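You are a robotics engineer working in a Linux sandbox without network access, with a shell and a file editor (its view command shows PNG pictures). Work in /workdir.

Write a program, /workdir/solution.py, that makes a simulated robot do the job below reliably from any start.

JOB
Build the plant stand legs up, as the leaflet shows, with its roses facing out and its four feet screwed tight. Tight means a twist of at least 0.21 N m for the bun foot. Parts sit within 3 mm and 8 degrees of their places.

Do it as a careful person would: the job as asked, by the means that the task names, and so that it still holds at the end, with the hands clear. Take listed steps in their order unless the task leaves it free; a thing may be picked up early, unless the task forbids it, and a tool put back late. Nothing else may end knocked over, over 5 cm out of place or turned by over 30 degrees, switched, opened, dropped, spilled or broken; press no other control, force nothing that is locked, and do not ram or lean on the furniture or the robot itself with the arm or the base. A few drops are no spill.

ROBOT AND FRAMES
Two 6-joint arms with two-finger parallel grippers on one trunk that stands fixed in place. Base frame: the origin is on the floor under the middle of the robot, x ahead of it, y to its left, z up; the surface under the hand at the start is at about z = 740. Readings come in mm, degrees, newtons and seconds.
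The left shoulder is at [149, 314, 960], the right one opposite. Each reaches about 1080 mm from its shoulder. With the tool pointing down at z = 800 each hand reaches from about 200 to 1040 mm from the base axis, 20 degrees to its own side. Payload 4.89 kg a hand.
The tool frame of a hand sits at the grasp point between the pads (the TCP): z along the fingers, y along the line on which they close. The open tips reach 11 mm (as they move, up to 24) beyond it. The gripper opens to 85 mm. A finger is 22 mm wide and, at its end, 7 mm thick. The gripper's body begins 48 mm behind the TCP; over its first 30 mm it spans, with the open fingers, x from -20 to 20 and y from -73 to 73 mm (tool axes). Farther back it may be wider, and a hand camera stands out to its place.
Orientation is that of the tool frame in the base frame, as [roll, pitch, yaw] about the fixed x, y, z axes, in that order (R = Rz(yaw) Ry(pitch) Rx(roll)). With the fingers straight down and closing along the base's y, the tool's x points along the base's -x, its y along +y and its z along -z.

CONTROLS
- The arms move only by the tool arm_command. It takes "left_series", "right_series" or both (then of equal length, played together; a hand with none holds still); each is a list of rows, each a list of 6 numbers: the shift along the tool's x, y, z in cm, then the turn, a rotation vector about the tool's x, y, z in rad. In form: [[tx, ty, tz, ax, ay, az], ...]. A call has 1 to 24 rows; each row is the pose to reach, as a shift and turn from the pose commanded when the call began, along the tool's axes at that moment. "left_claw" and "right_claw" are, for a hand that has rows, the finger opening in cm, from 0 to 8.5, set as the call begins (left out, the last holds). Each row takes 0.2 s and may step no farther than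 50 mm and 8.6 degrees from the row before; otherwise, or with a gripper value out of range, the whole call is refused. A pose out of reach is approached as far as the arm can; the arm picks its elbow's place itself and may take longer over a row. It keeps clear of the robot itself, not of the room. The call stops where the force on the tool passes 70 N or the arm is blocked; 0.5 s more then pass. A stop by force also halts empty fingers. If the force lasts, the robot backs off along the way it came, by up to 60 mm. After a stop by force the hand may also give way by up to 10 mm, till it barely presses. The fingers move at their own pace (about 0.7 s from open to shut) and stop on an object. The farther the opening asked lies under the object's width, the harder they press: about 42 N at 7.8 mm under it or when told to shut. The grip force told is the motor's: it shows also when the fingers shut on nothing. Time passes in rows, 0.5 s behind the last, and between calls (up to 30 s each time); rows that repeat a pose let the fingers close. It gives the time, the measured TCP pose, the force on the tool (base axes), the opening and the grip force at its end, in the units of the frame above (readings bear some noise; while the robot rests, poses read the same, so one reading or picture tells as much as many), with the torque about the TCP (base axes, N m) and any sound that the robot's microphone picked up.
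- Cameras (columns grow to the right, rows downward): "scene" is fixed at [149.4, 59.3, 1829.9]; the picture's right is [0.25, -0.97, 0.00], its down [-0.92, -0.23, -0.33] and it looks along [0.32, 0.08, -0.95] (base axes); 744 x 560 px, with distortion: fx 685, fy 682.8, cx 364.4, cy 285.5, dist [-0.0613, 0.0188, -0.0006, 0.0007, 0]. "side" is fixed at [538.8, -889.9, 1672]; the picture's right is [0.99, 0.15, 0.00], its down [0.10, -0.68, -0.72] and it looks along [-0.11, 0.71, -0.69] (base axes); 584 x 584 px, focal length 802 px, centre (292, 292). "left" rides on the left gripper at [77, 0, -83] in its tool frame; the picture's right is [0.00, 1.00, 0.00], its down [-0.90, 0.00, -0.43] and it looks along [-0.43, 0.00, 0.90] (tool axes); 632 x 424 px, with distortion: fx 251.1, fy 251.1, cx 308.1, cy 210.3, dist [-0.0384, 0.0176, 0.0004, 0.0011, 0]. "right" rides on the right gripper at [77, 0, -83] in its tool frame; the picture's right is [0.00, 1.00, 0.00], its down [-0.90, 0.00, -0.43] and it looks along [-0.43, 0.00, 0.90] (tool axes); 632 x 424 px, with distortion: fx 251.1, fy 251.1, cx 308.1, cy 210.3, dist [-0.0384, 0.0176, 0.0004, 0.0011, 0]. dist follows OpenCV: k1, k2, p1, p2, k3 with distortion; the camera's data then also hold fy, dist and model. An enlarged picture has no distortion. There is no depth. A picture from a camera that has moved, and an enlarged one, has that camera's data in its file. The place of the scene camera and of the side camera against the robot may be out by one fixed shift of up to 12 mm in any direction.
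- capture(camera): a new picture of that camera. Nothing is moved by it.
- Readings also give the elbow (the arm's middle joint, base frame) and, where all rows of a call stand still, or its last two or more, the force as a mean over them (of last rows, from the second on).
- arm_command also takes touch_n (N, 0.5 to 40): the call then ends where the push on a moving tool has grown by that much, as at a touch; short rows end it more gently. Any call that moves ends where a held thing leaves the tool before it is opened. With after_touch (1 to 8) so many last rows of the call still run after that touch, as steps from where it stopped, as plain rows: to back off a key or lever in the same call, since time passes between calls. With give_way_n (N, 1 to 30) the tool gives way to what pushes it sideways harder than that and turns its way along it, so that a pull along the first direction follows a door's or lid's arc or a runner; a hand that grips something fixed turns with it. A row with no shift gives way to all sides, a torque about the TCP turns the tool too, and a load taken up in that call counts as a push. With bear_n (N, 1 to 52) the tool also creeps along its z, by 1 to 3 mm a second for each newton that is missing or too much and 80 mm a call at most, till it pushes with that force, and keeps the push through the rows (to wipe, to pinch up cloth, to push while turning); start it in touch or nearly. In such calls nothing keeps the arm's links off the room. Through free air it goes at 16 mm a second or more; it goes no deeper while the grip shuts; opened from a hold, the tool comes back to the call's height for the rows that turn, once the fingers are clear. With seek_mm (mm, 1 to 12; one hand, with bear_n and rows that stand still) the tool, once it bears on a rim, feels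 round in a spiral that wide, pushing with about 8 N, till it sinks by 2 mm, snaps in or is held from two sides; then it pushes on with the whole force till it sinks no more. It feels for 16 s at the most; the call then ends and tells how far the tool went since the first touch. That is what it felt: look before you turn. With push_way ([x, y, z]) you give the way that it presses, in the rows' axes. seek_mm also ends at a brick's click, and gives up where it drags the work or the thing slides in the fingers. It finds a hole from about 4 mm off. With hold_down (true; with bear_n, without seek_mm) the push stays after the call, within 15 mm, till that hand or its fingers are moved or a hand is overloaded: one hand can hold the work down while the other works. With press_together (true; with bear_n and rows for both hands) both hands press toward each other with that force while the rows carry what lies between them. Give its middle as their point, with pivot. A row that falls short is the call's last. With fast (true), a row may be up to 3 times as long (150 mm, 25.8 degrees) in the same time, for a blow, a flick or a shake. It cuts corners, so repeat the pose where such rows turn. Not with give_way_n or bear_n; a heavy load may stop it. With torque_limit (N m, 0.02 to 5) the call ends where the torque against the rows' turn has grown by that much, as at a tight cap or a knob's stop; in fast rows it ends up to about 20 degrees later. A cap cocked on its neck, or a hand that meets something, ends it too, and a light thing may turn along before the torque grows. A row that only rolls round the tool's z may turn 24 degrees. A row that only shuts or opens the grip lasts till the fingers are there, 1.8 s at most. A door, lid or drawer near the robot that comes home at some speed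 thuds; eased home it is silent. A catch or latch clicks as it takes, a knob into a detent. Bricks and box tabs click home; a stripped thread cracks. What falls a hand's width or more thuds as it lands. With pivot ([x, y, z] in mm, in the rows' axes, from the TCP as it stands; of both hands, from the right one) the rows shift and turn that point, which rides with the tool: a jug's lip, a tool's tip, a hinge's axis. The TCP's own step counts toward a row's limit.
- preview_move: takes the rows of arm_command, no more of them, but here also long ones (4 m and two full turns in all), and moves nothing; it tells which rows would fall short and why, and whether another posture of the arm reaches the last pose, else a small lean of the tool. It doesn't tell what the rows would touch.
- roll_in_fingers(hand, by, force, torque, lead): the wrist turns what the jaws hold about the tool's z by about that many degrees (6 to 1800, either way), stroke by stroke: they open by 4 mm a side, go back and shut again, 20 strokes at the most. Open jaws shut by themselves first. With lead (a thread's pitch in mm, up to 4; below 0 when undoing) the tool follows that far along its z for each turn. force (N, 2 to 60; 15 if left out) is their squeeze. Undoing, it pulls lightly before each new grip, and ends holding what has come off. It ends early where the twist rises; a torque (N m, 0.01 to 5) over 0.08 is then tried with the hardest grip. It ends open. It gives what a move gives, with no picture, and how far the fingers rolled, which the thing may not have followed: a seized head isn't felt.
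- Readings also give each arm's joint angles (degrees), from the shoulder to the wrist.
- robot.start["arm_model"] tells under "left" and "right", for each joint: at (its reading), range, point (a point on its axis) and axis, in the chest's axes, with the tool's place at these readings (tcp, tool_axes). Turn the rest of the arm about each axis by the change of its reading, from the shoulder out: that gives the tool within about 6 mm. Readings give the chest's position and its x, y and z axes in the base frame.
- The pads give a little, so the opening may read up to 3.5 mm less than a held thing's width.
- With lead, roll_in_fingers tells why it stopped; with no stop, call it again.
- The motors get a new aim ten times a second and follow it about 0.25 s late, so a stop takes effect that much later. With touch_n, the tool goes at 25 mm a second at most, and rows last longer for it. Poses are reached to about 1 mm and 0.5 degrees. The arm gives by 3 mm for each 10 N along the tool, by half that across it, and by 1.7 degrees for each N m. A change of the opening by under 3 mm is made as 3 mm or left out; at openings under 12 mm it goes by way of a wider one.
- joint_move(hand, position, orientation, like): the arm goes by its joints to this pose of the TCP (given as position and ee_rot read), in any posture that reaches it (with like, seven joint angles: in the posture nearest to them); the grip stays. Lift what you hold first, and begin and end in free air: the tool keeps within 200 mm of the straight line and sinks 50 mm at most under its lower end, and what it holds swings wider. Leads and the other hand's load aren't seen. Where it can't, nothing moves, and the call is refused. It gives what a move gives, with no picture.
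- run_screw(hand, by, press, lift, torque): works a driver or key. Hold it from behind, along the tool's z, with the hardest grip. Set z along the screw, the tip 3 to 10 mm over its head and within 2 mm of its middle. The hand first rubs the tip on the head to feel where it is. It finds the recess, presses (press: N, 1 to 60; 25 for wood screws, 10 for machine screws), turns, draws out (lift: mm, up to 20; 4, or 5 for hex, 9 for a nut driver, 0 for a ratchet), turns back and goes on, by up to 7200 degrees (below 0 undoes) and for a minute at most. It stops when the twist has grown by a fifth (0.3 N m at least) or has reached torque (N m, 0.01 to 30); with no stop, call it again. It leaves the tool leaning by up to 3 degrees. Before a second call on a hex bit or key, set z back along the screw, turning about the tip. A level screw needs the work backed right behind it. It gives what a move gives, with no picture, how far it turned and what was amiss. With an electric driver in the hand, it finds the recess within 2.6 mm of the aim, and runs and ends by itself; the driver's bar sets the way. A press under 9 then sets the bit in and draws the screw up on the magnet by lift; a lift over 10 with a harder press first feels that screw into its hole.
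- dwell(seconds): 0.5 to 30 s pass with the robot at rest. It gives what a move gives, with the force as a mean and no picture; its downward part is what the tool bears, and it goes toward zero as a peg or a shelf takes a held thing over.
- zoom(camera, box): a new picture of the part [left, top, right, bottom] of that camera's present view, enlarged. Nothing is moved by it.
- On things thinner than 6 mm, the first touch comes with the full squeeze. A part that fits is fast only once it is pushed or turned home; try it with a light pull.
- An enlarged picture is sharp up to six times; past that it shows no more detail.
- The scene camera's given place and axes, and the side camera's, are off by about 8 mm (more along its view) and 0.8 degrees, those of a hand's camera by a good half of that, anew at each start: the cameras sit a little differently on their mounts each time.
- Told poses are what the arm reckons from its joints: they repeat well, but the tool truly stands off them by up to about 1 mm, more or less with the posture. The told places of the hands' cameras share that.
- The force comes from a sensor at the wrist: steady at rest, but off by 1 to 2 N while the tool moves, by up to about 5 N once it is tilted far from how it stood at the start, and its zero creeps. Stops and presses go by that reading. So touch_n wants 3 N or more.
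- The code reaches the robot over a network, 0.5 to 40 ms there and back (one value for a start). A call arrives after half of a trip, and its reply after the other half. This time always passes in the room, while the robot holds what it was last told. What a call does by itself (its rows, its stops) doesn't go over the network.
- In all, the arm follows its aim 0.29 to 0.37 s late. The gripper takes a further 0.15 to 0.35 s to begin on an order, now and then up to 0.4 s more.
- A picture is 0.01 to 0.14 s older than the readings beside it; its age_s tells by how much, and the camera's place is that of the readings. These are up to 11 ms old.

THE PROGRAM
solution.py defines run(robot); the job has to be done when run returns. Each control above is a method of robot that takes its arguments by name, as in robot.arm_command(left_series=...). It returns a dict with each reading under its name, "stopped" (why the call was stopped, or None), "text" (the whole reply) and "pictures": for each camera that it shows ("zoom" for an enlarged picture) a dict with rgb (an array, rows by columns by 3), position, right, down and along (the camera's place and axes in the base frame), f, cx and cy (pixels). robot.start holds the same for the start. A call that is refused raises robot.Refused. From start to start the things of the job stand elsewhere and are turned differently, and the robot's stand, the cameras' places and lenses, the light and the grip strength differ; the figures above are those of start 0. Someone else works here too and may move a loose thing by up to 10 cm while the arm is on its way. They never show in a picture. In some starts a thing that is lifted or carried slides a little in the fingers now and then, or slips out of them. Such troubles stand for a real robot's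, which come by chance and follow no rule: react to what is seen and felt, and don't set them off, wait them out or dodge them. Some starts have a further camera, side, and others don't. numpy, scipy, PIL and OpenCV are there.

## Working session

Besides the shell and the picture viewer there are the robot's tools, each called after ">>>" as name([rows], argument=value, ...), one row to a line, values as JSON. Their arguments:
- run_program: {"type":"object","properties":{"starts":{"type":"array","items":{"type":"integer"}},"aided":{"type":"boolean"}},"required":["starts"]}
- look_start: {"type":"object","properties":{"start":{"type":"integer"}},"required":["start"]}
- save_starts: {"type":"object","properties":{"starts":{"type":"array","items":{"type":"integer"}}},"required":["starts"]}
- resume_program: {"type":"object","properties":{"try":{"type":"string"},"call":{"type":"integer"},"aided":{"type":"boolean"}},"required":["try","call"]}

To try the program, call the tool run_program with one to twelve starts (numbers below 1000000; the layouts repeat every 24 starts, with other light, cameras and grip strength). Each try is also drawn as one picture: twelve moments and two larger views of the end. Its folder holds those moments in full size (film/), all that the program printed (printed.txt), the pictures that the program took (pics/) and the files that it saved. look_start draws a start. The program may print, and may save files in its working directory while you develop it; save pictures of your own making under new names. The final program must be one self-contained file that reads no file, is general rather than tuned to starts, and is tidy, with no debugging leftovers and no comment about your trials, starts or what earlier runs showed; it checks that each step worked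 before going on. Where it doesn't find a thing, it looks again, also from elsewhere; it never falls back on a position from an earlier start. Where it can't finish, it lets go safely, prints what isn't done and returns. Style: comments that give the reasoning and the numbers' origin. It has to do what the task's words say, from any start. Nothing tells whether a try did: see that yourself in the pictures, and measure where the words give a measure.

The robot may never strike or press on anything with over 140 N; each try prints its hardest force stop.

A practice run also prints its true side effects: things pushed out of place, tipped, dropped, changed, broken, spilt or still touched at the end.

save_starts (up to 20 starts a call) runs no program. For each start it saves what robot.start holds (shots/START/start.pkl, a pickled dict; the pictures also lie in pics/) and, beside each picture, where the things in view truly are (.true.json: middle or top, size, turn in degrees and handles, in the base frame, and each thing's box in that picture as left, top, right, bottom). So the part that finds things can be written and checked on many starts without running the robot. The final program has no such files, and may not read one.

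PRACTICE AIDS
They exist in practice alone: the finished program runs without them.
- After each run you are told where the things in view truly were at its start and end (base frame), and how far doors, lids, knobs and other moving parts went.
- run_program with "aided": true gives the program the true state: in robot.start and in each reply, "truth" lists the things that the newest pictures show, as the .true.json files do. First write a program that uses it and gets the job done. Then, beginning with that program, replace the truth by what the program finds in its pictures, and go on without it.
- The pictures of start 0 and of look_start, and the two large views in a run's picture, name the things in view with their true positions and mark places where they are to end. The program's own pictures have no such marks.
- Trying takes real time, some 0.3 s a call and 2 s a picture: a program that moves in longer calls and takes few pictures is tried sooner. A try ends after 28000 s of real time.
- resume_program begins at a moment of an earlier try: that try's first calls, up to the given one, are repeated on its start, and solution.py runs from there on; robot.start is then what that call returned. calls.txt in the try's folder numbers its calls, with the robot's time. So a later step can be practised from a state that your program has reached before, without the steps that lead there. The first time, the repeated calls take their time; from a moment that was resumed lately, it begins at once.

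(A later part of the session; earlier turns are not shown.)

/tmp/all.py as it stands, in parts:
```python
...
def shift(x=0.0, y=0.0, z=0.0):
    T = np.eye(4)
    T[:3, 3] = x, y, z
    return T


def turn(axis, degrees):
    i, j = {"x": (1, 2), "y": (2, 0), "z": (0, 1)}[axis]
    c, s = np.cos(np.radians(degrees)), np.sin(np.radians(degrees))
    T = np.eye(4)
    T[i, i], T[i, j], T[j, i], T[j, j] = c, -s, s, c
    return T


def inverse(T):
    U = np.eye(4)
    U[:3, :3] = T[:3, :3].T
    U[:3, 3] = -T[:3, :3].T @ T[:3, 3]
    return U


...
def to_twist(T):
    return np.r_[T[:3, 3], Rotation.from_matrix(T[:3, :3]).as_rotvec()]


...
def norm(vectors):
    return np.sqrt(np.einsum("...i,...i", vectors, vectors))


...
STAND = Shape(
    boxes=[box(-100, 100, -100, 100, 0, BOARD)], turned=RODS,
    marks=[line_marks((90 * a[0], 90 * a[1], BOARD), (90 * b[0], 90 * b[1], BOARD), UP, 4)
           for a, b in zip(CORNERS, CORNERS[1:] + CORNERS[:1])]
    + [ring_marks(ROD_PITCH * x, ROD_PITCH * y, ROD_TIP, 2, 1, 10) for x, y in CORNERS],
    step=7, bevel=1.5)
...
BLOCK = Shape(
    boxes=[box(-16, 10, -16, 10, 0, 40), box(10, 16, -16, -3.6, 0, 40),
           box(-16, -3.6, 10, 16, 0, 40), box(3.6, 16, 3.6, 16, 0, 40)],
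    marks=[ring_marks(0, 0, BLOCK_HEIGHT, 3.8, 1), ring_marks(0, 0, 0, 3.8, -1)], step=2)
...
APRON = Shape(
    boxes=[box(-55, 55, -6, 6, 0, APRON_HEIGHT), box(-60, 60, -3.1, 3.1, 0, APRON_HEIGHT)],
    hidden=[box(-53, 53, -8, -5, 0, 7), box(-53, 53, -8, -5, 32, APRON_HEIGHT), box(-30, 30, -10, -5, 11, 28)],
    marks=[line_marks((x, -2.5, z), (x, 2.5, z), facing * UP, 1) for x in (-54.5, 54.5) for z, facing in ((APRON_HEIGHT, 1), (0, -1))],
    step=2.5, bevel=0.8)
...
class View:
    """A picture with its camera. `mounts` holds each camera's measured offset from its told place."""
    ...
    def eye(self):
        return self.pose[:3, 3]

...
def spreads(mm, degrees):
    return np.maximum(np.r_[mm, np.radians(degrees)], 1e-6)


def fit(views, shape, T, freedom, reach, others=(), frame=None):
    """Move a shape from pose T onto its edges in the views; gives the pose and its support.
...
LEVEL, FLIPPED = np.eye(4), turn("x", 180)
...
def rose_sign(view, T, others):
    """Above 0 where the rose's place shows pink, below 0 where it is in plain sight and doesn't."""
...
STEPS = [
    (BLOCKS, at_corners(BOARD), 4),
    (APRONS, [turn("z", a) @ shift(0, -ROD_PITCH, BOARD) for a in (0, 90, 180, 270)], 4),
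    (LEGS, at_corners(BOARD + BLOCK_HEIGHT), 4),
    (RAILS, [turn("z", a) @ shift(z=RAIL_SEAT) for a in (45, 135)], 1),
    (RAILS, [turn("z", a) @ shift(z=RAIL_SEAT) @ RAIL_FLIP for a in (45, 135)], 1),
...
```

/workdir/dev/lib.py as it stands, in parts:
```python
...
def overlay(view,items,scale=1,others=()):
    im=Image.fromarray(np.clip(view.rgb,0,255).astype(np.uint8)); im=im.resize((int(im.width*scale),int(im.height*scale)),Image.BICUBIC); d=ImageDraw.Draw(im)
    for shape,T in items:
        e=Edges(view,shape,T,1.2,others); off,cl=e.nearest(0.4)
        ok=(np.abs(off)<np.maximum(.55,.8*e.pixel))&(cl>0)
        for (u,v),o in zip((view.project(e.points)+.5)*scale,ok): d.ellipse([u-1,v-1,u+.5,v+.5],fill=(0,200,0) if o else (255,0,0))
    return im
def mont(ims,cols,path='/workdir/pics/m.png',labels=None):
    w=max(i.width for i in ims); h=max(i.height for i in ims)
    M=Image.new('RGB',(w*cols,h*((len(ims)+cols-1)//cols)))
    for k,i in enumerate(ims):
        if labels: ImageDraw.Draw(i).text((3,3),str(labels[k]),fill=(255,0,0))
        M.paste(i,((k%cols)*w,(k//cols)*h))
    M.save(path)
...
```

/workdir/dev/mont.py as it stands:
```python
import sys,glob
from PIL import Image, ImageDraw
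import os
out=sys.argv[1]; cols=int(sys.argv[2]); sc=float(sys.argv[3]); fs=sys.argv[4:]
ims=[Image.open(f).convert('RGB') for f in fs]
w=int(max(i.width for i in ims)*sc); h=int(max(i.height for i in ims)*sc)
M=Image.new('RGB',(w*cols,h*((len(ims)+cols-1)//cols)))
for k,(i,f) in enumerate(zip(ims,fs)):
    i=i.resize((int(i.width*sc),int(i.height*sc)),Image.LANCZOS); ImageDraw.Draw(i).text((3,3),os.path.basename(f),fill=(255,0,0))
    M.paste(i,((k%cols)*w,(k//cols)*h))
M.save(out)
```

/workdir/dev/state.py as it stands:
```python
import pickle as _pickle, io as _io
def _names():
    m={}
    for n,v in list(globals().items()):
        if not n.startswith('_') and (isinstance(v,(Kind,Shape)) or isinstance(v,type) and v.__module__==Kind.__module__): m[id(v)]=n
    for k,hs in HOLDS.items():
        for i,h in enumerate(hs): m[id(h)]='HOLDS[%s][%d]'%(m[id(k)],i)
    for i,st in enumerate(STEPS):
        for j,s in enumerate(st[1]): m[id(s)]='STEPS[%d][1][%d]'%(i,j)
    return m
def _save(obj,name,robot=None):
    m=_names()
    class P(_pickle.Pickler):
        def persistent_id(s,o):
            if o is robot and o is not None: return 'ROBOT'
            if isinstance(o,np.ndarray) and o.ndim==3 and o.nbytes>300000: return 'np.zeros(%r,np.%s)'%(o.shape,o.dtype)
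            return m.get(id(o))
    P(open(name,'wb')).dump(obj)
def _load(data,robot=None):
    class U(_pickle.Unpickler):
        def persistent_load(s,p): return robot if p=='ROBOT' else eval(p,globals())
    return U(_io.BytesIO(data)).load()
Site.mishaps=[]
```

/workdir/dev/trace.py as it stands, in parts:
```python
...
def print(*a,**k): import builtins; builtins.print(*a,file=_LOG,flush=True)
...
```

View /workdir/pics/m.png

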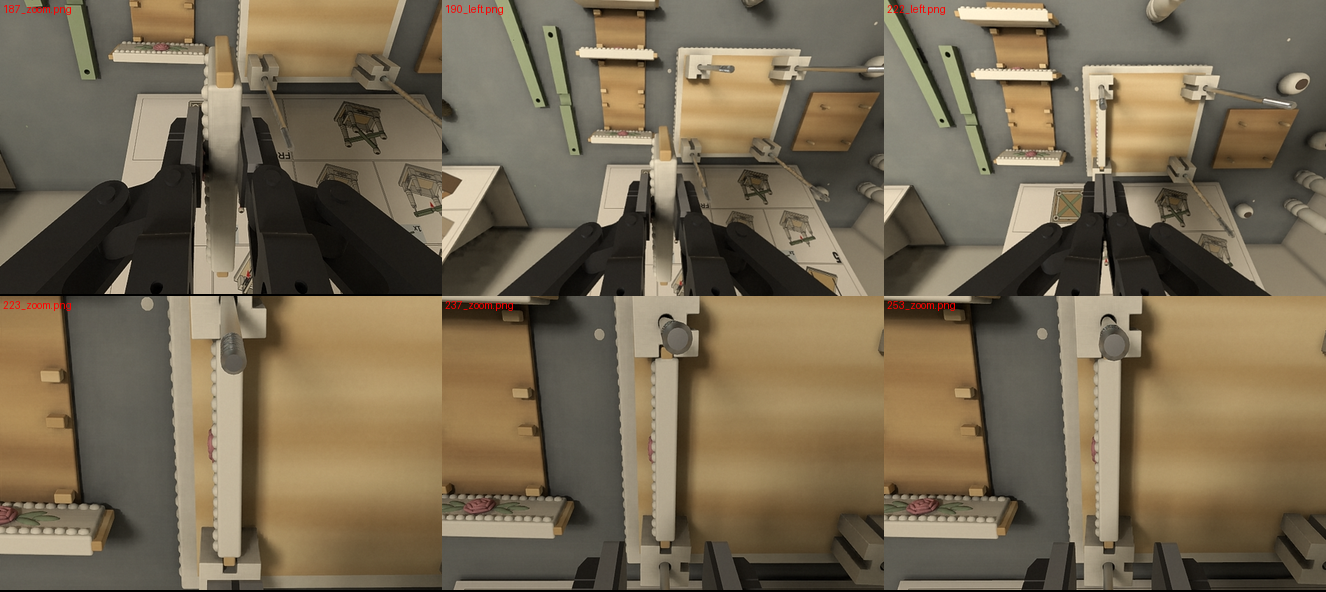

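```bash
cd /workdir; cat src/25_parts.py; grep -n "def right_way_round" -A32 src/*.py; grep -n "^def examine" -A30 src/*.py; cat dev/lib.py | head -40
```

```text
# ---------------------------------------------------------------- the kit
# Sizes were measured in calibrated hand-camera pictures. Each frame has its origin in the middle of
# the underside, as the part stands in the finished piece.

ROD_PITCH = 72.0        # the rods stand this far from the top's middle, along both of its sides
BOARD, ROD_TIP = 16.0, 175.0
BLOCK_HEIGHT, APRON_HEIGHT, LEG_HEIGHT, RAIL_HEIGHT, FOOT_HEIGHT = 40.0, 39.0, 95.0, 12.0, 27.0
RAIL_HOLE = ROD_PITCH * 2 ** 0.5
CORNERS = [(-1, -1), (1, -1), (1, 1), (-1, 1)]

RODS = [(ROD_PITCH * x, ROD_PITCH * y, [(BOARD, 3), (ROD_TIP - 1, 3), (ROD_TIP, 2)]) for x, y in CORNERS]

STAND = Shape(
    boxes=[box(-100, 100, -100, 100, 0, BOARD)], turned=RODS,
    marks=[line_marks((90 * a[0], 90 * a[1], BOARD), (90 * b[0], 90 * b[1], BOARD), UP, 4)
           for a, b in zip(CORNERS, CORNERS[1:] + CORNERS[:1])]
    + [ring_marks(ROD_PITCH * x, ROD_PITCH * y, ROD_TIP, 2, 1, 10) for x, y in CORNERS],
    step=7, bevel=1.5)

# All of the stand but the bare pine of its face.
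STAND_RIM = Shape(turned=RODS, hidden=[
    np.sort(apply(turn("z", a), box(-100, 100, 90, 100, 0, BOARD)), 0) for a in (0, 90, 180, 270)])

TIPS = Shape(
    turned=[(ROD_PITCH * x, ROD_PITCH * y, [(ROD_TIP - 40, 3), (ROD_TIP - 1, 3), (ROD_TIP, 2)]) for x, y in CORNERS],
    marks=[ring_marks(ROD_PITCH * x, ROD_PITCH * y, ROD_TIP, 2, 1, 12) for x, y in CORNERS], step=1.5)

# The slots, 7.2 wide and 6 deep, open toward +x and +y.
BLOCK = Shape(
    boxes=[box(-16, 10, -16, 10, 0, 40), box(10, 16, -16, -3.6, 0, 40),
           box(-16, -3.6, 10, 16, 0, 40), box(3.6, 16, 3.6, 16, 0, 40)],
    marks=[ring_marks(0, 0, BLOCK_HEIGHT, 3.8, 1), ring_marks(0, 0, 0, 3.8, -1)], step=2)
SLOT_RIMS = Shape(hidden=BLOCK.boxes, marks=[
    line_marks((*a[::order], BLOCK_HEIGHT), (*b[::order], BLOCK_HEIGHT), UP, 0.8) for order in (1, -1)
    for a, b in (((10, -3), (10, 3)), ((11, -3.6), (15, -3.6)), ((11, 3.6), (15, 3.6)))])

# The rose and two rows of beads stand out on the side toward -y, where they blur the long edges.
APRON = Shape(
    boxes=[box(-55, 55, -6, 6, 0, APRON_HEIGHT), box(-60, 60, -3.1, 3.1, 0, APRON_HEIGHT)],
    hidden=[box(-53, 53, -8, -5, 0, 7), box(-53, 53, -8, -5, 32, APRON_HEIGHT), box(-30, 30, -10, -5, 11, 28)],
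    marks=[line_marks((x, -2.5, z), (x, 2.5, z), facing * UP, 1) for x in (-54.5, 54.5) for z, facing in ((APRON_HEIGHT, 1), (0, -1))],
    step=2.5, bevel=0.8)
APRON_BODY = Shape(hidden=APRON.boxes[:1])

LEG = Shape(
    turned=[(0, 0, [(0, 13.6), (1.3, 15), (5.5, 15), (7, 14), (9, 15), (11.8, 15.4), (14.6, 15), (17.3, 13.8), (20, 15),
                    (23, 15.4), (26, 14.8), (29, 13), (36, 14.3), (55, 13.3), (74, 11.7), (77, 10.8), (79.5, 12.4),
                    (82, 12.9), (84.5, 12.4), (87, 11), (93.7, 11), (95, 9.8)])],
    marks=[ring_marks(0, 0, LEG_HEIGHT, 3.9, 1), ring_marks(0, 0, 0, 3.9, -1)])

# The notch, half as deep as the rail, is on top.
RAIL = Shape(
    boxes=[box(-114, -10.3, -10, 10, 0, 12), box(10.3, 114, -10, 10, 0, 12), box(-10.3, 10.3, -10, 10, 0, 5.8)],
    marks=[ring_marks(side * RAIL_HOLE, 0, z, 3.8, facing)
           for side in (1, -1) for z, facing in ((RAIL_HEIGHT, 1), (0, -1))], step=4)

CROSS = Shape(boxes=[box(-114, 114, -10, 10, 0, 12), box(-10, 10, -114, 114, 0, 12)], step=4)

# The ring on top is the rim of the brown felt pad.
FOOT = Shape(
    turned=[(0, 0, [(0, 9.8), (3, 12.5), (8, 15.7), (17.5, 16.1), (21, 15.2), (24, 13.1), (26.5, 9.4)])],
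    marks=[ring_marks(0, 0, 26.5, 8.1, 1, 30), ring_marks(0, 0, 0, 3.5, -1)], step=2.5)

# The two holders that the kit comes on: a board with pegs for legs, a rack with stops for aprons.
PEG_BOARD = Shape(boxes=[box(-60, 60, -60, 60, 0, 9)], step=5,
                  hidden=[box(-3, 3, -3, 3, 9, 31) + [36 * x, 36 * y, 0] for x, y in CORNERS])
RACK = Shape(boxes=[box(-128.2, 128.2, -40, 40, 0, 6)], step=5,
             hidden=[box(-3, 3, -5, 5, 6, 16) + [x + 13 * side, 34 * y, 0] for x in (-105, -35, 35, 105) for side, y in CORNERS])

# An A3 sheet on a board; its frame has x along the lower edge and y up the sheet. It leans 30 degrees back.
LEAFLET = Shape(boxes=[box(-210.5, 210.5, 0, 301, -3, 0)], step=8)
LEAFLET_SLOPE = 60.0
EASEL = Shape(hidden=[box(-210.5, 210.5, 0, 301, -170, 0)])

src/65_survey.py:355:def right_way_round(view, kind, T, others):
src/65_survey.py-356-    """A part's outline hardly tells where its slots, its rose or its notch are; look at those alone."""
src/65_survey.py-357-    if kind is BLOCKS and T[2, 2] > 0.7:
src/65_survey.py-358-        poses = [T @ turn("z", a) for a in (0, 90, 180, 270)]
src/65_survey.py-359-        return poses[np.argmax([Edges(view, SLOT_RIMS, U, 1.2, others).support() + 0.12 * (U is poses[0]) for U in poses])]
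src/65_survey.py-360-    if kind is APRONS and abs(T[2, 0]) < 0.7:
src/65_survey.py-361-        # Face down, an apron lies on its rose, which is 4 mm thick.
src/65_survey.py-362-        poses = [T, T @ shift(y=-4 * (abs(T[2, 1]) > 0.7)) @ turn("z", 180)]
src/65_survey.py-363-        return poses[np.argmax([rose_sign(view, U, others) for U in poses])]
src/65_survey.py-364-    if kind is RAILS and abs(T[2, 2]) > 0.7:
src/65_survey.py-365-        upright = T if T[2, 2] > 0 else T @ RAIL_FLIP
src/65_survey.py-366-        notched = shows_notch(view, upright, others)
src/65_survey.py-367-        return T if notched is None else upright if notched else upright @ RAIL_FLIP
src/65_survey.py-368-    return T
src/65_survey.py-369-
src/65_survey.py-370-
src/65_survey.py-371-def rose_sign(view, T, others):
src/65_survey.py-372-    """Above 0 where the rose's place shows pink, below 0 where it is in plain sight and doesn't."""
src/65_survey.py-373-    points = apply(T, np.array(list(itertools.product(range(-6, 7, 2), (-7, -8, -9), range(14, 26, 2)))))
src/65_survey.py-374-    seen = view.clear(points) & in_sight(view.eye, points, [(APRON_BODY, T, 0.0), *others])
src/65_survey.py-375-    if seen.sum() < 12:
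src/65_survey.py-376-        return 0.0
src/65_survey.py-377-    # The rose is 0.25 less green than the white paint round it.
src/65_survey.py-378-    paint = np.median(tones(view.colours(apply(T, grid(np.arange(-48, 49, 4.0), np.array([-3.0, 3.0]), APRON_HEIGHT))))[..., 2])
src/65_survey.py-379-    pink = paint - np.percentile(tones(view.colours(points[None, seen]))[0, :, 2], 15)
src/65_survey.py-380-    return (pink - 0.08) * seen.mean()
src/65_survey.py-381-
src/65_survey.py-382-
src/65_survey.py-383-def shows_notch(view, T, others):
src/65_survey.py-384-    """Whether a rail's upper face has steps across it near its middle; None where that is hidden."""
src/65_survey.py-385-    x = np.arange(-45, 45.1, 0.5)
src/65_survey.py-386-    points = apply(T, grid(x, np.arange(-4, 5.0), RAIL_HEIGHT))
src/65_survey.py-387-    middle = (np.abs(x) > 6) & (np.abs(x) < 15)
src/65_survey.py:259:def examine(view, kind, T, freedom, reach, others):
src/65_survey.py-260-    """Fit a loose thing to its edges, and again if it then proves to be turned the other way round."""
src/65_survey.py-261-    T, support = fit([view], kind.shape, T, freedom, reach, others)
src/65_survey.py-262-    turned = right_way_round(view, kind, T, others)
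src/65_survey.py-263-    if apart(T, turned)[1] > 1:
src/65_survey.py-264-        T, support = fit([view], kind.shape, turned, freedom, 2.5, others)
src/65_survey.py-265-    return Thing(kind, T, support)
src/65_survey.py-266-
src/65_survey.py-267-
src/65_survey.py-268-def likely_poses(tops, kind, centre, solids):
src/65_survey.py-269-    """Poses near a point on the bench in which a part best fills the room that its paint takes in several views."""
src/65_survey.py-270-    def merits(turned, middles):
src/65_survey.py-271-        index = np.rint((points @ turned.as_matrix().transpose(0, 2, 1) + middles[:, None] - origin) / step).astype(int)
src/65_survey.py-272-        return evidence[tuple(np.clip(index, 0, np.array(evidence.shape) - 1).T)].mean(0)
src/65_survey.py-273-
src/65_survey.py-274-    step, origin, random = 3.0, centre - [180, 180, 6], np.random.default_rng(0)
src/65_survey.py-275-    cells = origin + step * np.moveaxis(np.mgrid[:121, :121, :76], 0, -1)
src/65_survey.py-276-    votes = np.array([top.votes(kind.paint, cells.reshape(121 * 121, -1, 3)) for top in tops])
src/65_survey.py-277-    # A view that shows something else there outweighs two that show the paint.
src/65_survey.py-278-    evidence = np.minimum(votes, 2 * votes).mean(0).reshape(cells.shape[:3])
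src/65_survey.py-279-    for shape, T, _ in solids:
src/65_survey.py-280-        near = (evidence > -1) & (norm(cells - apply(T, shape.middle)) < shape.radius)
src/65_survey.py-281-        evidence[near] -= 2 * (shape.distance(apply(inverse(T), cells[near])) < -1)
src/65_survey.py-282-    evidence = np.pad(evidence[1:-1, 1:-1, 1:-1], 1, constant_values=-1)
src/65_survey.py-283-    if evidence.max() < 0.3:
src/65_survey.py-284-        return []
src/65_survey.py-285-    points = 0.92 * (random.choice(kind.skin, 90) - kind.shape.middle)
src/65_survey.py-286-    levers = np.sqrt(np.mean(norm(points)[:, None] ** 2 - points ** 2, 0))
src/65_survey.py-287-    # The best of many random poses each climb on by ever smaller random steps.
src/65_survey.py-288-    turned, middles = Rotation.random(15000, random), random.choice(cells[evidence > 0.6 * evidence.max()], 15000)
src/65_survey.py-289-    best = np.argsort(-merits(turned, middles))[:40]
import glob,os,sys,pickle,time,json
def source(upto='99'):
    return ''.join(open(f).read() for f in sorted(glob.glob('/workdir/src/*.py')) if os.path.basename(f)[:2]<=upto)
exec(compile(source(),'all','exec'))
open('/tmp/all.py','w').write(source())
from PIL import Image, ImageDraw
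def overlay(view,items,scale=1,others=()):
    im=Image.fromarray(np.clip(view.rgb,0,255).astype(np.uint8)); im=im.resize((int(im.width*scale),int(im.height*scale)),Image.BICUBIC); d=ImageDraw.Draw(im)
    for shape,T in items:
        e=Edges(view,shape,T,1.2,others); off,cl=e.nearest(0.4)
        ok=(np.abs(off)<np.maximum(.55,.8*e.pixel))&(cl>0)
        for (u,v),o in zip((view.project(e.points)+.5)*scale,ok): d.ellipse([u-1,v-1,u+.5,v+.5],fill=(0,200,0) if o else (255,0,0))
    return im
def mont(ims,cols,path='/workdir/pics/m.png',labels=None):
    w=max(i.width for i in ims); h=max(i.height for i in ims)
    M=Image.new('RGB',(w*cols,h*((len(ims)+cols-1)//cols)))
    for k,i in enumerate(ims):
        if labels: ImageDraw.Draw(i).text((3,3),str(labels[k]),fill=(255,0,0))
        M.paste(i,((k%cols)*w,(k//cols)*h))
    M.save(path)
def plane(view,T,ra,rb,s,grid=10,ax=(0,1)):
    A,B=np.meshgrid(np.arange(ra[0],ra[1],1/s)+.5/s,np.arange(rb[0],rb[1],1/s)+.5/s); X=np.zeros(A.shape+(3,)); X[...,ax[0]]=A; X[...,ax[1]]=B
    im=Image.fromarray(np.clip(view.colours(apply(T,X)),0,255).astype(np.uint8)); d=ImageDraw.Draw(im,'RGBA')
    for x in np.arange(np.ceil(ra[0]/grid)*grid,ra[1],grid):
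        d.line([((x-ra[0])*s,0),((x-ra[0])*s,im.height)],fill=(255,0,0,70)); d.text(((x-ra[0])*s+1,1),'%g'%x,fill=(255,0,0))
    for y in np.arange(np.ceil(rb[0]/grid)*grid,rb[1],grid):
        d.line([(0,(y-rb[0])*s),(im.width,(y-rb[0])*s)],fill=(255,0,0,70)); d.text((1,(y-rb[0])*s+1),'%g'%y,fill=(255,0,0))
    return im
np.set_printoptions(suppress=True,precision=2,linewidth=160)
from scipy.spatial import cKDTree
def dimfit(groups,make,P,free,poses,mounts,cams=(),spreadseq=(1.0,.7,.5,.4,.3,.3,.3),zfree=.3,others=(),tilt=1e-6):
    """groups: list of (views sharing one slack, [pose index...]); make(**P)->Shape"""
    P=dict(P); nv=len(groups); cams=list(cams)
    iD=0; iC=len(free); iV=iC+6*len(cams); iT=iV+6*nv; N=iT+6*len(poses)
    doubt=np.r_[[2.]*len(free),np.tile(spreads([5]*3,[1]*3),len(cams)),np.tile(spreads([.2]*3,[.03]*3),nv),np.tile(spreads([20,20,zfree],[tilt,tilt,20]),len(poses))]
    total=np.zeros(N)
    for sp in spreadseq:
        S=make(**P); Sd=[make(**{**P,k:P[k]+.01}) for k in free]
        H=np.diag(doubt**-2); g=-total/doubt**2; res=[]
        for gi,(vs,idx) in enumerate(groups):
```

```bash
cd /workdir; cat > /tmp/a110.py <<'E'
import sys; sys.path.insert(0,'/workdir/dev')
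from lib import *
P='/workdir/runs/041_start110/pics/'
def load(n,cam):
    c=json.load(open(P+n+'.json')); c['rgb']=np.array(Image.open(P+n+'.png').convert('RGB'))
    return View(cam,c,{cam:np.eye(4)})
w=load('222_left','left'); z=load('223_zoom','left')
print(z.rgb.shape, z.eye)
S=shift(764,333,740)@turn('z',-90)
S2,s=fit([w],STAND,S,spreads([5,5,3],[.7,.7,1]),8); print(s,to_twist(inverse(S)@S2))
# take the fitted stand as the truth; move the camera instead
for v in (w,z): v.slack=inverse(v.pose)@S@inverse(S2)@v.pose
seat=next(T for T in STEPS[1][1] if norm((S@T)[:2,3]-[763,260])<10)
others=[(STAND,S,.5)]+[(BLOCK,S@T,.5) for T in STEPS[0][1]]
ims=[]
for k,sp in enumerate((LEVEL,shift(z=39)@turn('y',180))):
  for d in ([0,0,0],[.5,.5,0],[-.5,-.5,0],[1,0,0],[-1,0,0],[0,1,0],[0,-1,0],[0,0,1],[0,0,-1]):
    T0=shift(*d)@S@seat@sp
    T,sup=fit([z],APRON,T0,spreads([1,1,4],[.1,.1,4]),10,others)
    print(k,d,round(sup,2),to_twist(inverse(S@seat@sp)@T)[:3],[round(float(rose_sign(z,U,others)),3) for U in (T,T@turn('z',180))])
  ims.append(overlay(z,[(APRON,T)],1.2,others))
mont(ims,2)
E
OMP_NUM_THREADS=1 python3 /tmp/a110.py; grep -n "def screens" -A12 src/*.py; grep -n "^SAME" -B3 -A8 src/*.py; grep -n "def tones" -A8 src/*.py
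```

```text
(421, 632, 3) [ 664.3  260.7 1053.1]
0.5928686025553879 [-0.67  1.17  6.67  0.   -0.01 -0.  ]
0 [0, 0, 0] 1.0 [-0.21  0.74 -2.36] [0.097, -0.117]
0 [0.5, 0.5, 0] 1.0 [ 0.21  0.77 -3.04] [0.094, -0.116]
0 [-0.5, -0.5, 0] 1.0 [-0.64  0.71 -1.65] [0.103, -0.117]
0 [1, 0, 0] 0.89 [1.31 0.5  3.65] [0.109, -0.117]
0 [-1, 0, 0] 1.0 [-1.05  0.69 -0.98] [0.102, -0.117]
0 [0, 1, 0] 0.88 [0.42 0.48 4.25] [0.109, -0.118]
0 [0, -1, 0] 0.88 [0.32 0.47 4.42] [0.11, -0.118]
0 [0, 0, 1] 1.0 [-0.29  0.73 -2.22] [0.098, -0.117]
0 [0, 0, -1] 1.0 [-0.14  0.74 -2.48] [0.096, -0.116]
1 [0, 0, 0] 1.0 [0.21 0.74 2.36] [0.101, -0.121]
1 [0.5, 0.5, 0] 1.0 [-0.21  0.77  3.04] [0.099, -0.122]
1 [-0.5, -0.5, 0] 1.0 [0.64 0.71 1.65] [0.102, -0.121]
1 [1, 0, 0] 0.89 [-1.31  0.5  -3.65] [0.109, -0.119]
1 [-1, 0, 0] 1.0 [1.05 0.69 0.98] [0.104, -0.121]
1 [0, 1, 0] 0.88 [-0.42  0.48 -4.25] [0.108, -0.124]
1 [0, -1, 0] 0.88 [-0.32  0.47 -4.42] [0.109, -0.124]
1 [0, 0, 1] 1.0 [0.29 0.74 2.22] [0.101, -0.121]
1 [0, 0, -1] 1.0 [0.14 0.74 2.48] [0.102, -0.121]
src/65_survey.py:350:def screens(things, point, *without):
src/65_survey.py-351-    """The solids that may hide what stands at a point."""
src/65_survey.py-352-    return [t.solid(0.5) for t in things if t not in without and norm(t.middle - point) < t.shape.radius + 300]
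src/65_survey.py-353-
src/65_survey.py-354-
src/65_survey.py-355-def right_way_round(view, kind, T, others):
src/65_survey.py-356-    """A part's outline hardly tells where its slots, its rose or its notch are; look at those alone."""
src/65_survey.py-357-    if kind is BLOCKS and T[2, 2] > 0.7:
src/65_survey.py-358-        poses = [T @ turn("z", a) for a in (0, 90, 180, 270)]
src/65_survey.py-359-        return poses[np.argmax([Edges(view, SLOT_RIMS, U, 1.2, others).support() + 0.12 * (U is poses[0]) for U in poses])]
src/65_survey.py-360-    if kind is APRONS and abs(T[2, 0]) < 0.7:
src/65_survey.py-361-        # Face down, an apron lies on its rose, which is 4 mm thick.
src/65_survey.py-362-        poses = [T, T @ shift(y=-4 * (abs(T[2, 1]) > 0.7)) @ turn("z", 180)]
--
src/70_site.py:93:    def screens(self, thing):
src/70_site.py-94-        return screens(self.things, thing.middle, thing)
src/70_site.py-95-
src/70_site.py-96-    def move_stand(self, T):
src/70_site.py-97-        self.stand.pose = T
src/70_site.py-98-        for part in self.built_in():
src/70_site.py-99-            part.pose = T @ part.place
src/70_site.py-100-
src/70_site.py-101-    def stands_still(self, view, thing):
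src/70_site.py-102-        """Whether a view shows a thing where it was last seen; None where it shows too little of it."""
src/70_site.py-103-        others = self.screens(thing)
src/70_site.py-104-        points = apply(thing.pose, thing.shape.hull)
src/70_site.py-105-        if view.pixel(thing.middle) > 1.5 or np.mean(view.clear(points) & in_sight(view.eye, points, others)) < 0.6:
src/65_survey.py-70-FEET = Kind("bun foot", FOOT, "white", 4, [([LEVEL], 0), ([FLIPPED], 0), ([turn("y", 90)], 360)], 0.66)
src/65_survey.py-71-PARTS, LONG = (BLOCKS, APRONS, LEGS, RAILS, FEET), (APRONS, RAILS)
src/65_survey.py-72-# Turns that leave each part as it was.
src/65_survey.py:73:SAME = {BLOCKS: [LEVEL, shift(z=BLOCK_HEIGHT) @ turn("z", 90) @ FLIPPED], LEGS: turns(12), FEET: turns(12), RAILS: turns(180),
src/65_survey.py-74-        APRONS: [LEVEL, shift(z=APRON_HEIGHT) @ turn("y", 180)]}
src/65_survey.py-75-
src/65_survey.py-76-
src/65_survey.py-77-class TopView:
src/65_survey.py-78-    """A picture laid out flat on the bench and sorted by paint: +1 is that paint, -1 is not, 0 is not known."""
src/65_survey.py-79-
src/65_survey.py-80-    CELL, ORIGIN = 1.5, np.array([-30.0, -KIT_WIDTH])
src/65_survey.py-81-
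src/60_bench.py:29:def tones(rgb):
src/60_bench.py-30-    """Shade, warmth and greenness as logarithms, in which a change of the light is a mere offset."""
src/60_bench.py-31-    return np.log(rgb + 8) @ np.array([[1 / 3, 1, -0.5], [1 / 3, 0, 1], [1 / 3, -1, -0.5]], np.float32)
src/60_bench.py-32-
src/60_bench.py-33-
src/60_bench.py-34-def behind(eye, points, balls):
src/60_bench.py-35-    """Which points a set of balls hides from the eye; there may be several sets."""
src/60_bench.py-36-    offset = (balls[..., :3] - eye).astype(np.float32)
src/60_bench.py-37-    along = offset @ unit(points - eye).astype(np.float32).T
```

View /workdir/pics/m.png

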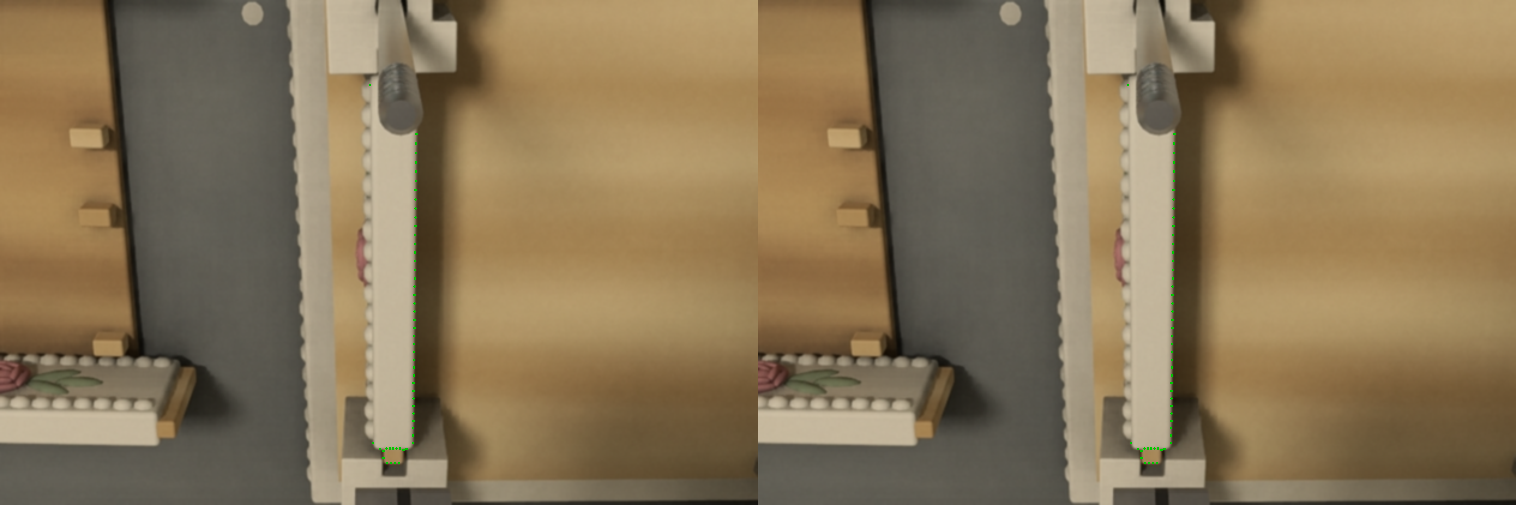

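```bash
cd /workdir; P=runs/041_start108/pics; awk '{printf "%s %s %s;", $1,$2,substr($4,1,1)}' runs/041_start108/calls.txt | tr ';' '\n' | awk '$2>440 && $2<530' | tr '\n' ';' | cut -c1-1400; echo; ls $P | grep png | tail -150 | head -70 | sed 's/.png//' | tr '\n' ' '; cat dev/dry.py | head -40; cat dev/tumble.py | head -50
```

```text
304 441.9 a;305 444.1 a;306 444.9 a;307 447.2 a;308 447.2 z;309 453.4 a;310 457.1 a;311 457.1 z;312 458.3 z;313 458.3 z;314 458.4 c;315 458.5 z;316 458.6 z;317 460.0 a;318 462.1 a;319 464.1 a;320 465.0 a;321 466.1 a;322 467.0 a;323 468.0 a;324 468.9 a;325 470.0 a;326 471.0 d;327 472.0 d;328 473.0 d;329 475.5 a;330 476.5 d;331 477.5 d;332 478.5 d;333 479.6 a;334 480.9 a;335 482.1 a;336 483.0 a;337 484.3 a;338 485.2 a;339 486.7 a;340 487.5 a;341 492.4 a;342 493.3 a;343 494.6 a;344 496.6 a;345 496.7 c;346 496.8 z;347 500.7 a;348 500.7 z;349 501.6 a;350 504.7 a;351 505.9 a;352 506.8 a;353 509.1 a;354 509.1 z;355 512.2 a;356 516.3 a;357 516.8 z;358 516.8 z;359 516.9 z;360 516.9 z;361 516.9 z;362 517.0 z;363 517.0 z;364 517.0 z;365 517.1 z;366 520.9 a;367 520.9 z;368 521.8 a;369 524.9 a;370 526.1 a;371 527.0 a;372 529.3 a;373 529.3 z;

405_zoom 406_zoom 408_zoom 414_zoom 416_zoom 417_left 418_zoom 435_left 436_zoom 438_zoom 445_zoom 447_zoom 448_left 449_zoom 465_left 466_zoom 469_zoom 475_zoom 477_zoom 478_left 479_zoom 496_left 497_zoom 500_zoom 501_zoom 502_zoom 503_zoom 504_zoom 505_zoom 506_zoom 507_zoom 508_zoom 510_zoom 512_zoom 515_zoom 516_zoom 517_zoom 518_zoom 519_zoom 520_zoom 521_zoom 522_zoom 523_zoom 525_zoom 527_zoom 530_zoom 531_zoom 532_zoom 533_zoom 534_zoom 535_zoom 536_zoom 537_zoom 538_zoom 540_zoom 542_zoom 544_zoom 545_zoom 546_zoom 547_zoom 548_zoom 549_zoom 550_zoom 551_zoom 553_zoom 555_zoom 558_zoom 559_zoom 560_zoom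 561_zoom """dry.py [layouts]  plans the whole job offline"""
import sys; sys.path.insert(0,'/workdir/dev'); sys.path.insert(0,'/tmp')
from lib import *
def site_for(s):
    f=f'/workdir/sites/{s}.pkl'
    if not os.path.exists(f):
        runs=[d for p in ('022','021','016') for d in glob.glob(f'/workdir/runs/{p}_start{s}')]
        if runs: b=state(runs[0].split('/')[-1]+'/'); rig,site=b.rig,b.site
        else:
            rig,v,m=load_mosaic(s); b=find_bench(v); st=find_top(m,b)
            tr=[t for t in truth(s) if t['name']=='stand top'][0]
            y=heading(st.pose[:3,0]); y+=wrap(tr['yaw']-y,90)
            T=shift(*tr['centre'][:2],740)@turn('z',y); rig.mounts['scene']=inverse(m.told)@T@inverse(st.pose)@m.pose; st.pose=T
            b=find_bench(v); b=fit([v],BENCH,b,lying_freedom(3,.3),4,frame=b@shift(300,-400))[0]
            site=Site(b,rig.loads); site.things=[st]; site.doubt=0
            top=site.take_in(m,False); site.clutter=find_clutter(top); site.seen=top.seen
        os.makedirs('/workdir/sites',exist_ok=True)
        pickle.dump(dict(bench=site.bench,seen=site.seen,mounts=rig.mounts,clutter=[(c[0].boxes,c[1],c[2]) for c in site.clutter],things=[(t.kind.name,t.pose,None,t.support) for t in site.things],reading={k:v for k,v in rig.reading.items() if k not in('pictures',)}),open(f,'wb'))
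    d=pickle.load(open(f,'rb')); rig=rig_for(s,d['reading']); rig.mounts.update(d['mounts'])
    site=Site(d["bench"],rig.loads); site.doubt=0; site.seen=d['seen']; site.clutter=[(Shape(hidden=b),T,m) for b,T,m in d['clutter']]
    K={k.name:k for k in (TOP,PEGS,RACKS,SHEET)+PARTS}
    site.things=[Thing(K[n],T,sup) for n,T,_,sup in d['things']]
    return rig,site
def tilt(T): return round(np.degrees(np.arccos(np.clip(-T[2,2],-1,1)))*np.sign(T[2,0]+1e-9))
def dry(rig,site,verbose=False):
    busy='left'; out=[]; t0=time.time(); fails=[]
    for kind,seats,n in STEPS:
        seats=[x for x in seats if not any(t.kind is kind and abs(t.seat[:3,0]@x[:3,0])>.9 and kind is RAILS for t in site.built_in())]
        tries=0
        while n and tries<12:
            tries+=1; t=time.time()
            if not site.loose(kind): out.append('NONE '+kind.name); break
            plan=Planner(rig,site).next_move(site.loose(kind),seats,busy)
            if not plan:
                p=site.loose(kind)[0]; out.append('FAIL %s %s'%(kind.name,apply(inverse(site.bench),p.middle).round()[:2])); fails.append((p,p.pose,[(t,t.pose) for t in site.things]))
                part,seat=p,seats[0]; part.pose=site.stand.pose@seat
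            else:
                part,pick,put,seat=plan; busy=pick.hand
                if verbose or part.kind is RAILS and seat is None or seat is None and (pick.hold not in HOLDS[part.kind] or part.kind is not FEET) or pick.cost+pick.hold.cost>9 or time.time()-t>3: out.append("%s%s%s%d(%.0f,%.0f%s)%s"%("T"*(pick.hold not in HOLDS[part.kind])+"*"*(seat is None),part.kind.name.split()[-1][0].upper(),busy[0],tilt(pick.tool),pick.cost,put.cost,'e%d'%put.early if put.early else '', ' %.0fs'%(time.time()-t) if time.time()-t>3 else ''))
                if isinstance(put,Stroke): out.append('RAKE%s'%np.round(put.style).tolist()); put.part.pose=shift(*put.pull*(1-12/norm(put.pull)))@put.part.pose
"""tumble.py KIND N  drop the last part of a step somewhere on the bench; plan until it is seated"""
import sys; sys.path.insert(0,'/workdir/dev')
import dry
G=dry.source.__globals__; globals().update({k:v for k,v in G.items() if not k.startswith('__')})
def scene(step,seed):
    rng=np.random.default_rng(seed); rig,site=dry.site_for(seed%24)
    for k,(kind,seats,n) in enumerate(STEPS[:step+1]):
        for j in range(n-(k==step) if kind is not RAILS else int(k<step)):
            c=site.loose(kind)
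            part=c[0] if kind is not RAILS else max(c,key=lambda t:t.pose[2,2])
            seat=seats[j]; part.seat=part.place=seat; part.pose=site.stand.pose@seat
    kind,seats,n=STEPS[step]
    seats=[s for s in seats if not any(t.kind is kind and t.seat[:3,0]@s[:3,0]>.9 for t in site.built_in())]
    part=max(site.loose(kind),key=lambda t:t.pose[2,2]*seats[0][2,2])
    tilts=[T for ts,_ in kind.rests for T in ts if T[2,2]*seats[0][2,2]<.9 and not(kind in LONG and abs(T[2,0])>.9)]
    for _ in range(500):
        a=rng.uniform(0,2*np.pi); r=rng.uniform(110,260)
        T=shift(*site.stand.pose[:2,3]+r*np.array([np.cos(a),np.sin(a)]),site.bench[2,3])@turn('z',rng.uniform(0,360))@tilts[rng.integers(len(tilts))]
        p=apply(T,kind.skin); u=apply(inverse(site.bench),p)
        if u[:,0].min()>10 and u[:,0].max()<BENCH_DEPTH and u[:,1].max()<0 and min(s.distance(apply(inverse(U),p)).min() for s,U,_ in site.solids(part) if s is not BENCH)>1: break
    part.pose=T
    return rig,site,part,seats
def name(T): return 'end' if abs(T[2,0])>.9 else 'side' if abs(T[2,1])>.9 else 'up' if T[2,2]>.9 else 'down' if T[2,2]<-.9 else 'ask'
def one(a):
    step,seed=a; rig,site,part,seats=scene(step,seed); kind=part.kind; t=time.time()
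    out=[name(part.pose),str(apply(inverse(site.bench),part.middle)[:2].round())]
    for k in range(8):
        plan=Planner(rig,site).next_move(site.loose(kind),seats,None)
        if not plan: out.append('FAIL'); break
        p,pick,put,seat=plan
        out.append('%s%s%s%d>%d(%.0f)'%('' if p is part else p.kind.name.split()[-1],'T'*(pick.hold not in HOLDS[p.kind]),pick.hand[0],dry.tilt(pick.tool),dry.tilt(put.tool),pick.cost+put.cost))
        if seat is not None: break
        if isinstance(put,Stroke): out.append('RAKE'); put.part.pose=shift(*put.pull*(1-12/norm(put.pull)))@put.part.pose
        else: p.pose=put.pose; out.append(name(p.pose))
    else: out.append('LOOP')
    return '%d/%d '%a+' '.join(out)+' T=%.0f'%(time.time()-t)
if __name__=='__main__':
    import multiprocessing as mp
    with mp.Pool(2) as p:
        for l in p.imap(one,[(int(s),k) for s in sys.argv[1].split(',') for k in range(*map(int,sys.argv[2:]))]): print(l,flush=True)
```

```bash
cd /workdir; P=runs/041_start108/pics; ls $P | grep png | sed 's/.png//' | awk -F_ '$1>372 && $1<408' | tr '\n' ' '; python3 - <<'E'
import glob,json
for f in sorted(glob.glob('/workdir/runs/041_start108/pics/*.json')):
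    n=int(f.split('/')[-1][:3])
    if 378<=n<=392 or 505<=n<=512 or 553<=n<=558:
        c=json.load(open(f)); print(f.split('/')[-1],[round(x) for x in c['position']],round(c['f']))
E
```

```text
385_left 386_zoom 388_zoom 394_zoom 398_zoom 399_zoom 400_zoom 401_zoom 402_zoom 403_zoom 404_zoom 405_zoom 406_zoom 385_left.json [824, 308, 1050] 251
386_zoom.json [824, 308, 1050] 798
388_zoom.json [830, 614, 967] 557
505_zoom.json [655, 292, 1844] 1439
506_zoom.json [655, 292, 1844] 1412
507_zoom.json [655, 292, 1844] 1427
508_zoom.json [655, 292, 1844] 1407
510_zoom.json [872, 691, 1069] 367
512_zoom.json [731, 549, 1069] 366
553_zoom.json [872, 692, 1069] 367
555_zoom.json [731, 550, 1069] 367
558_zoom.json [655, 292, 1844] 1437
```

```bash
cd /workdir; P=runs/041_start108/pics; python3 dev/mont.py pics/m.png 2 0.85 $P/388_zoom.png $P/394_zoom.png $P/510_zoom.png $P/512_zoom.png; grep -n "def hand_pose" -A8 src/*.py; grep -n "def finger_boxes" -A22 src/*.py;  grep -n "def hand_skin" -B2 -A22 src/*.py
```

```text
src/10_geom.py:78:def hand_pose(point, side, lean=0.0):
src/10_geom.py-79-    """Fingers down at a point, the camera on the heading `side`, the hand leaning toward the camera."""
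src/10_geom.py-80-    return shift(*point) @ turn("z", side) @ turn("y", lean) @ turn("x", 180)
src/10_geom.py-81-
src/40_arm.py:16:def finger_boxes(opening):
src/40_arm.py-17-    """Both fingers with their links, and the palm, in the tool frame; measured with the other hand's camera."""
src/40_arm.py-18-    h, tip = opening / 2, tip_reach(opening)
src/40_arm.py-19-    elbow = 64.5 + 0.13 * opening
src/40_arm.py-20-    finger = [box(-11, 11, h, h + 7.5, tip - 38, tip), box(-9, 9, h, h + 14, tip - 45, tip - 6.5),
src/40_arm.py-21-              box(-15, 15, h + 2, h + 34, tip - 62, tip - 44), box(-19.5, 19.5, h / 2 + 4, h + 12, -90, tip - 52),
src/40_arm.py-22-              box(-15, 15, h + 15, (h + 34 + elbow) / 2, -80, tip - 58), box(-15, 15, 40, elbow, -98, tip - 76)]
src/40_arm.py-23-    return finger + [np.sort(b * [1, -1, 1], 0) for b in finger] + [box(-20, 20, -42, 42, -105, -56), box(-3, 3, -42, 42, -56, -48)]
src/40_arm.py-24-
src/40_arm.py-25-
src/40_arm.py-26-@functools.cache
src/40_arm.py-27-def hand_skin(opening):
src/40_arm.py-28-    """Points over the whole hand: fingers, wrist coupling, its plug, and the camera on its stalk."""
src/40_arm.py-29-    palm, plug = box(-20, 20, -42, 42, -56, -48), box(-57, -33, -18, 18, -126, -84)
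src/40_arm.py-30-    camera = [box(36, 53, -6, 6, -130, -107), box(53, 70, -6, 6, -122, -104), box(64, 102, -13, 13, -120, -84)]
src/40_arm.py-31-    return Shape(hidden=finger_boxes(opening) + [palm, plug] + camera, turned=[(0, 0, [(-165, 38), (-101, 38)])]).skin(6)
src/40_arm.py-32-
src/40_arm.py-33-
src/40_arm.py-34-class Arm:
src/40_arm.py-35-    """A six-joint arm whose right one mirrors the left; lengths come from the robot's own arm model."""
src/40_arm.py-36-
src/40_arm.py-37-    def __init__(self, hand, start):
src/40_arm.py-38-        model = start["arm_model"][hand]
src/40_arm.py-25-
src/40_arm.py-26-@functools.cache
src/40_arm.py:27:def hand_skin(opening):
src/40_arm.py-28-    """Points over the whole hand: fingers, wrist coupling, its plug, and the camera on its stalk."""
src/40_arm.py-29-    palm, plug = box(-20, 20, -42, 42, -56, -48), box(-57, -33, -18, 18, -126, -84)
src/40_arm.py-30-    camera = [box(36, 53, -6, 6, -130, -107), box(53, 70, -6, 6, -122, -104), box(64, 102, -13, 13, -120, -84)]
src/40_arm.py-31-    return Shape(hidden=finger_boxes(opening) + [palm, plug] + camera, turned=[(0, 0, [(-165, 38), (-101, 38)])]).skin(6)
src/40_arm.py-32-
src/40_arm.py-33-
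src/40_arm.py-34-class Arm:
src/40_arm.py-35-    """A six-joint arm whose right one mirrors the left; lengths come from the robot's own arm model."""
src/40_arm.py-36-
src/40_arm.py-37-    def __init__(self, hand, start):
src/40_arm.py-38-        model = start["arm_model"][hand]
src/40_arm.py-39-        self.mirror = np.array([1.0, 1.0 if hand == "left" else -1.0, 1.0])
src/40_arm.py-40-        points = np.array(model["point"]) * self.mirror
src/40_arm.py-41-        self.base = points[0] + np.array(start["chest position"]) * self.mirror
src/40_arm.py-42-        sideways = np.array(model["axis"][1]) * self.mirror
src/40_arm.py-43-        sideways *= -np.sign(sideways @ (points[1] - points[0]))
src/40_arm.py-44-        self.offsets = (points - points[0]) @ sideways
src/40_arm.py-45-        flat = points - np.outer(self.offsets, sideways)
src/40_arm.py-46-        self.upper, self.fore = norm(flat[3] - flat[1]), norm(flat[4] - flat[3])
src/40_arm.py-47-        self.wrist = abs((points[6] - points[5]) @ (np.array(model["axis"][5]) * self.mirror))
src/40_arm.py-48-        self.tool = abs((np.array(model["tcp"]) - model["point"][5]) @ np.array(model["axis"][6]))
src/40_arm.py-49-        self.shoulder = self.base * self.mirror
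```

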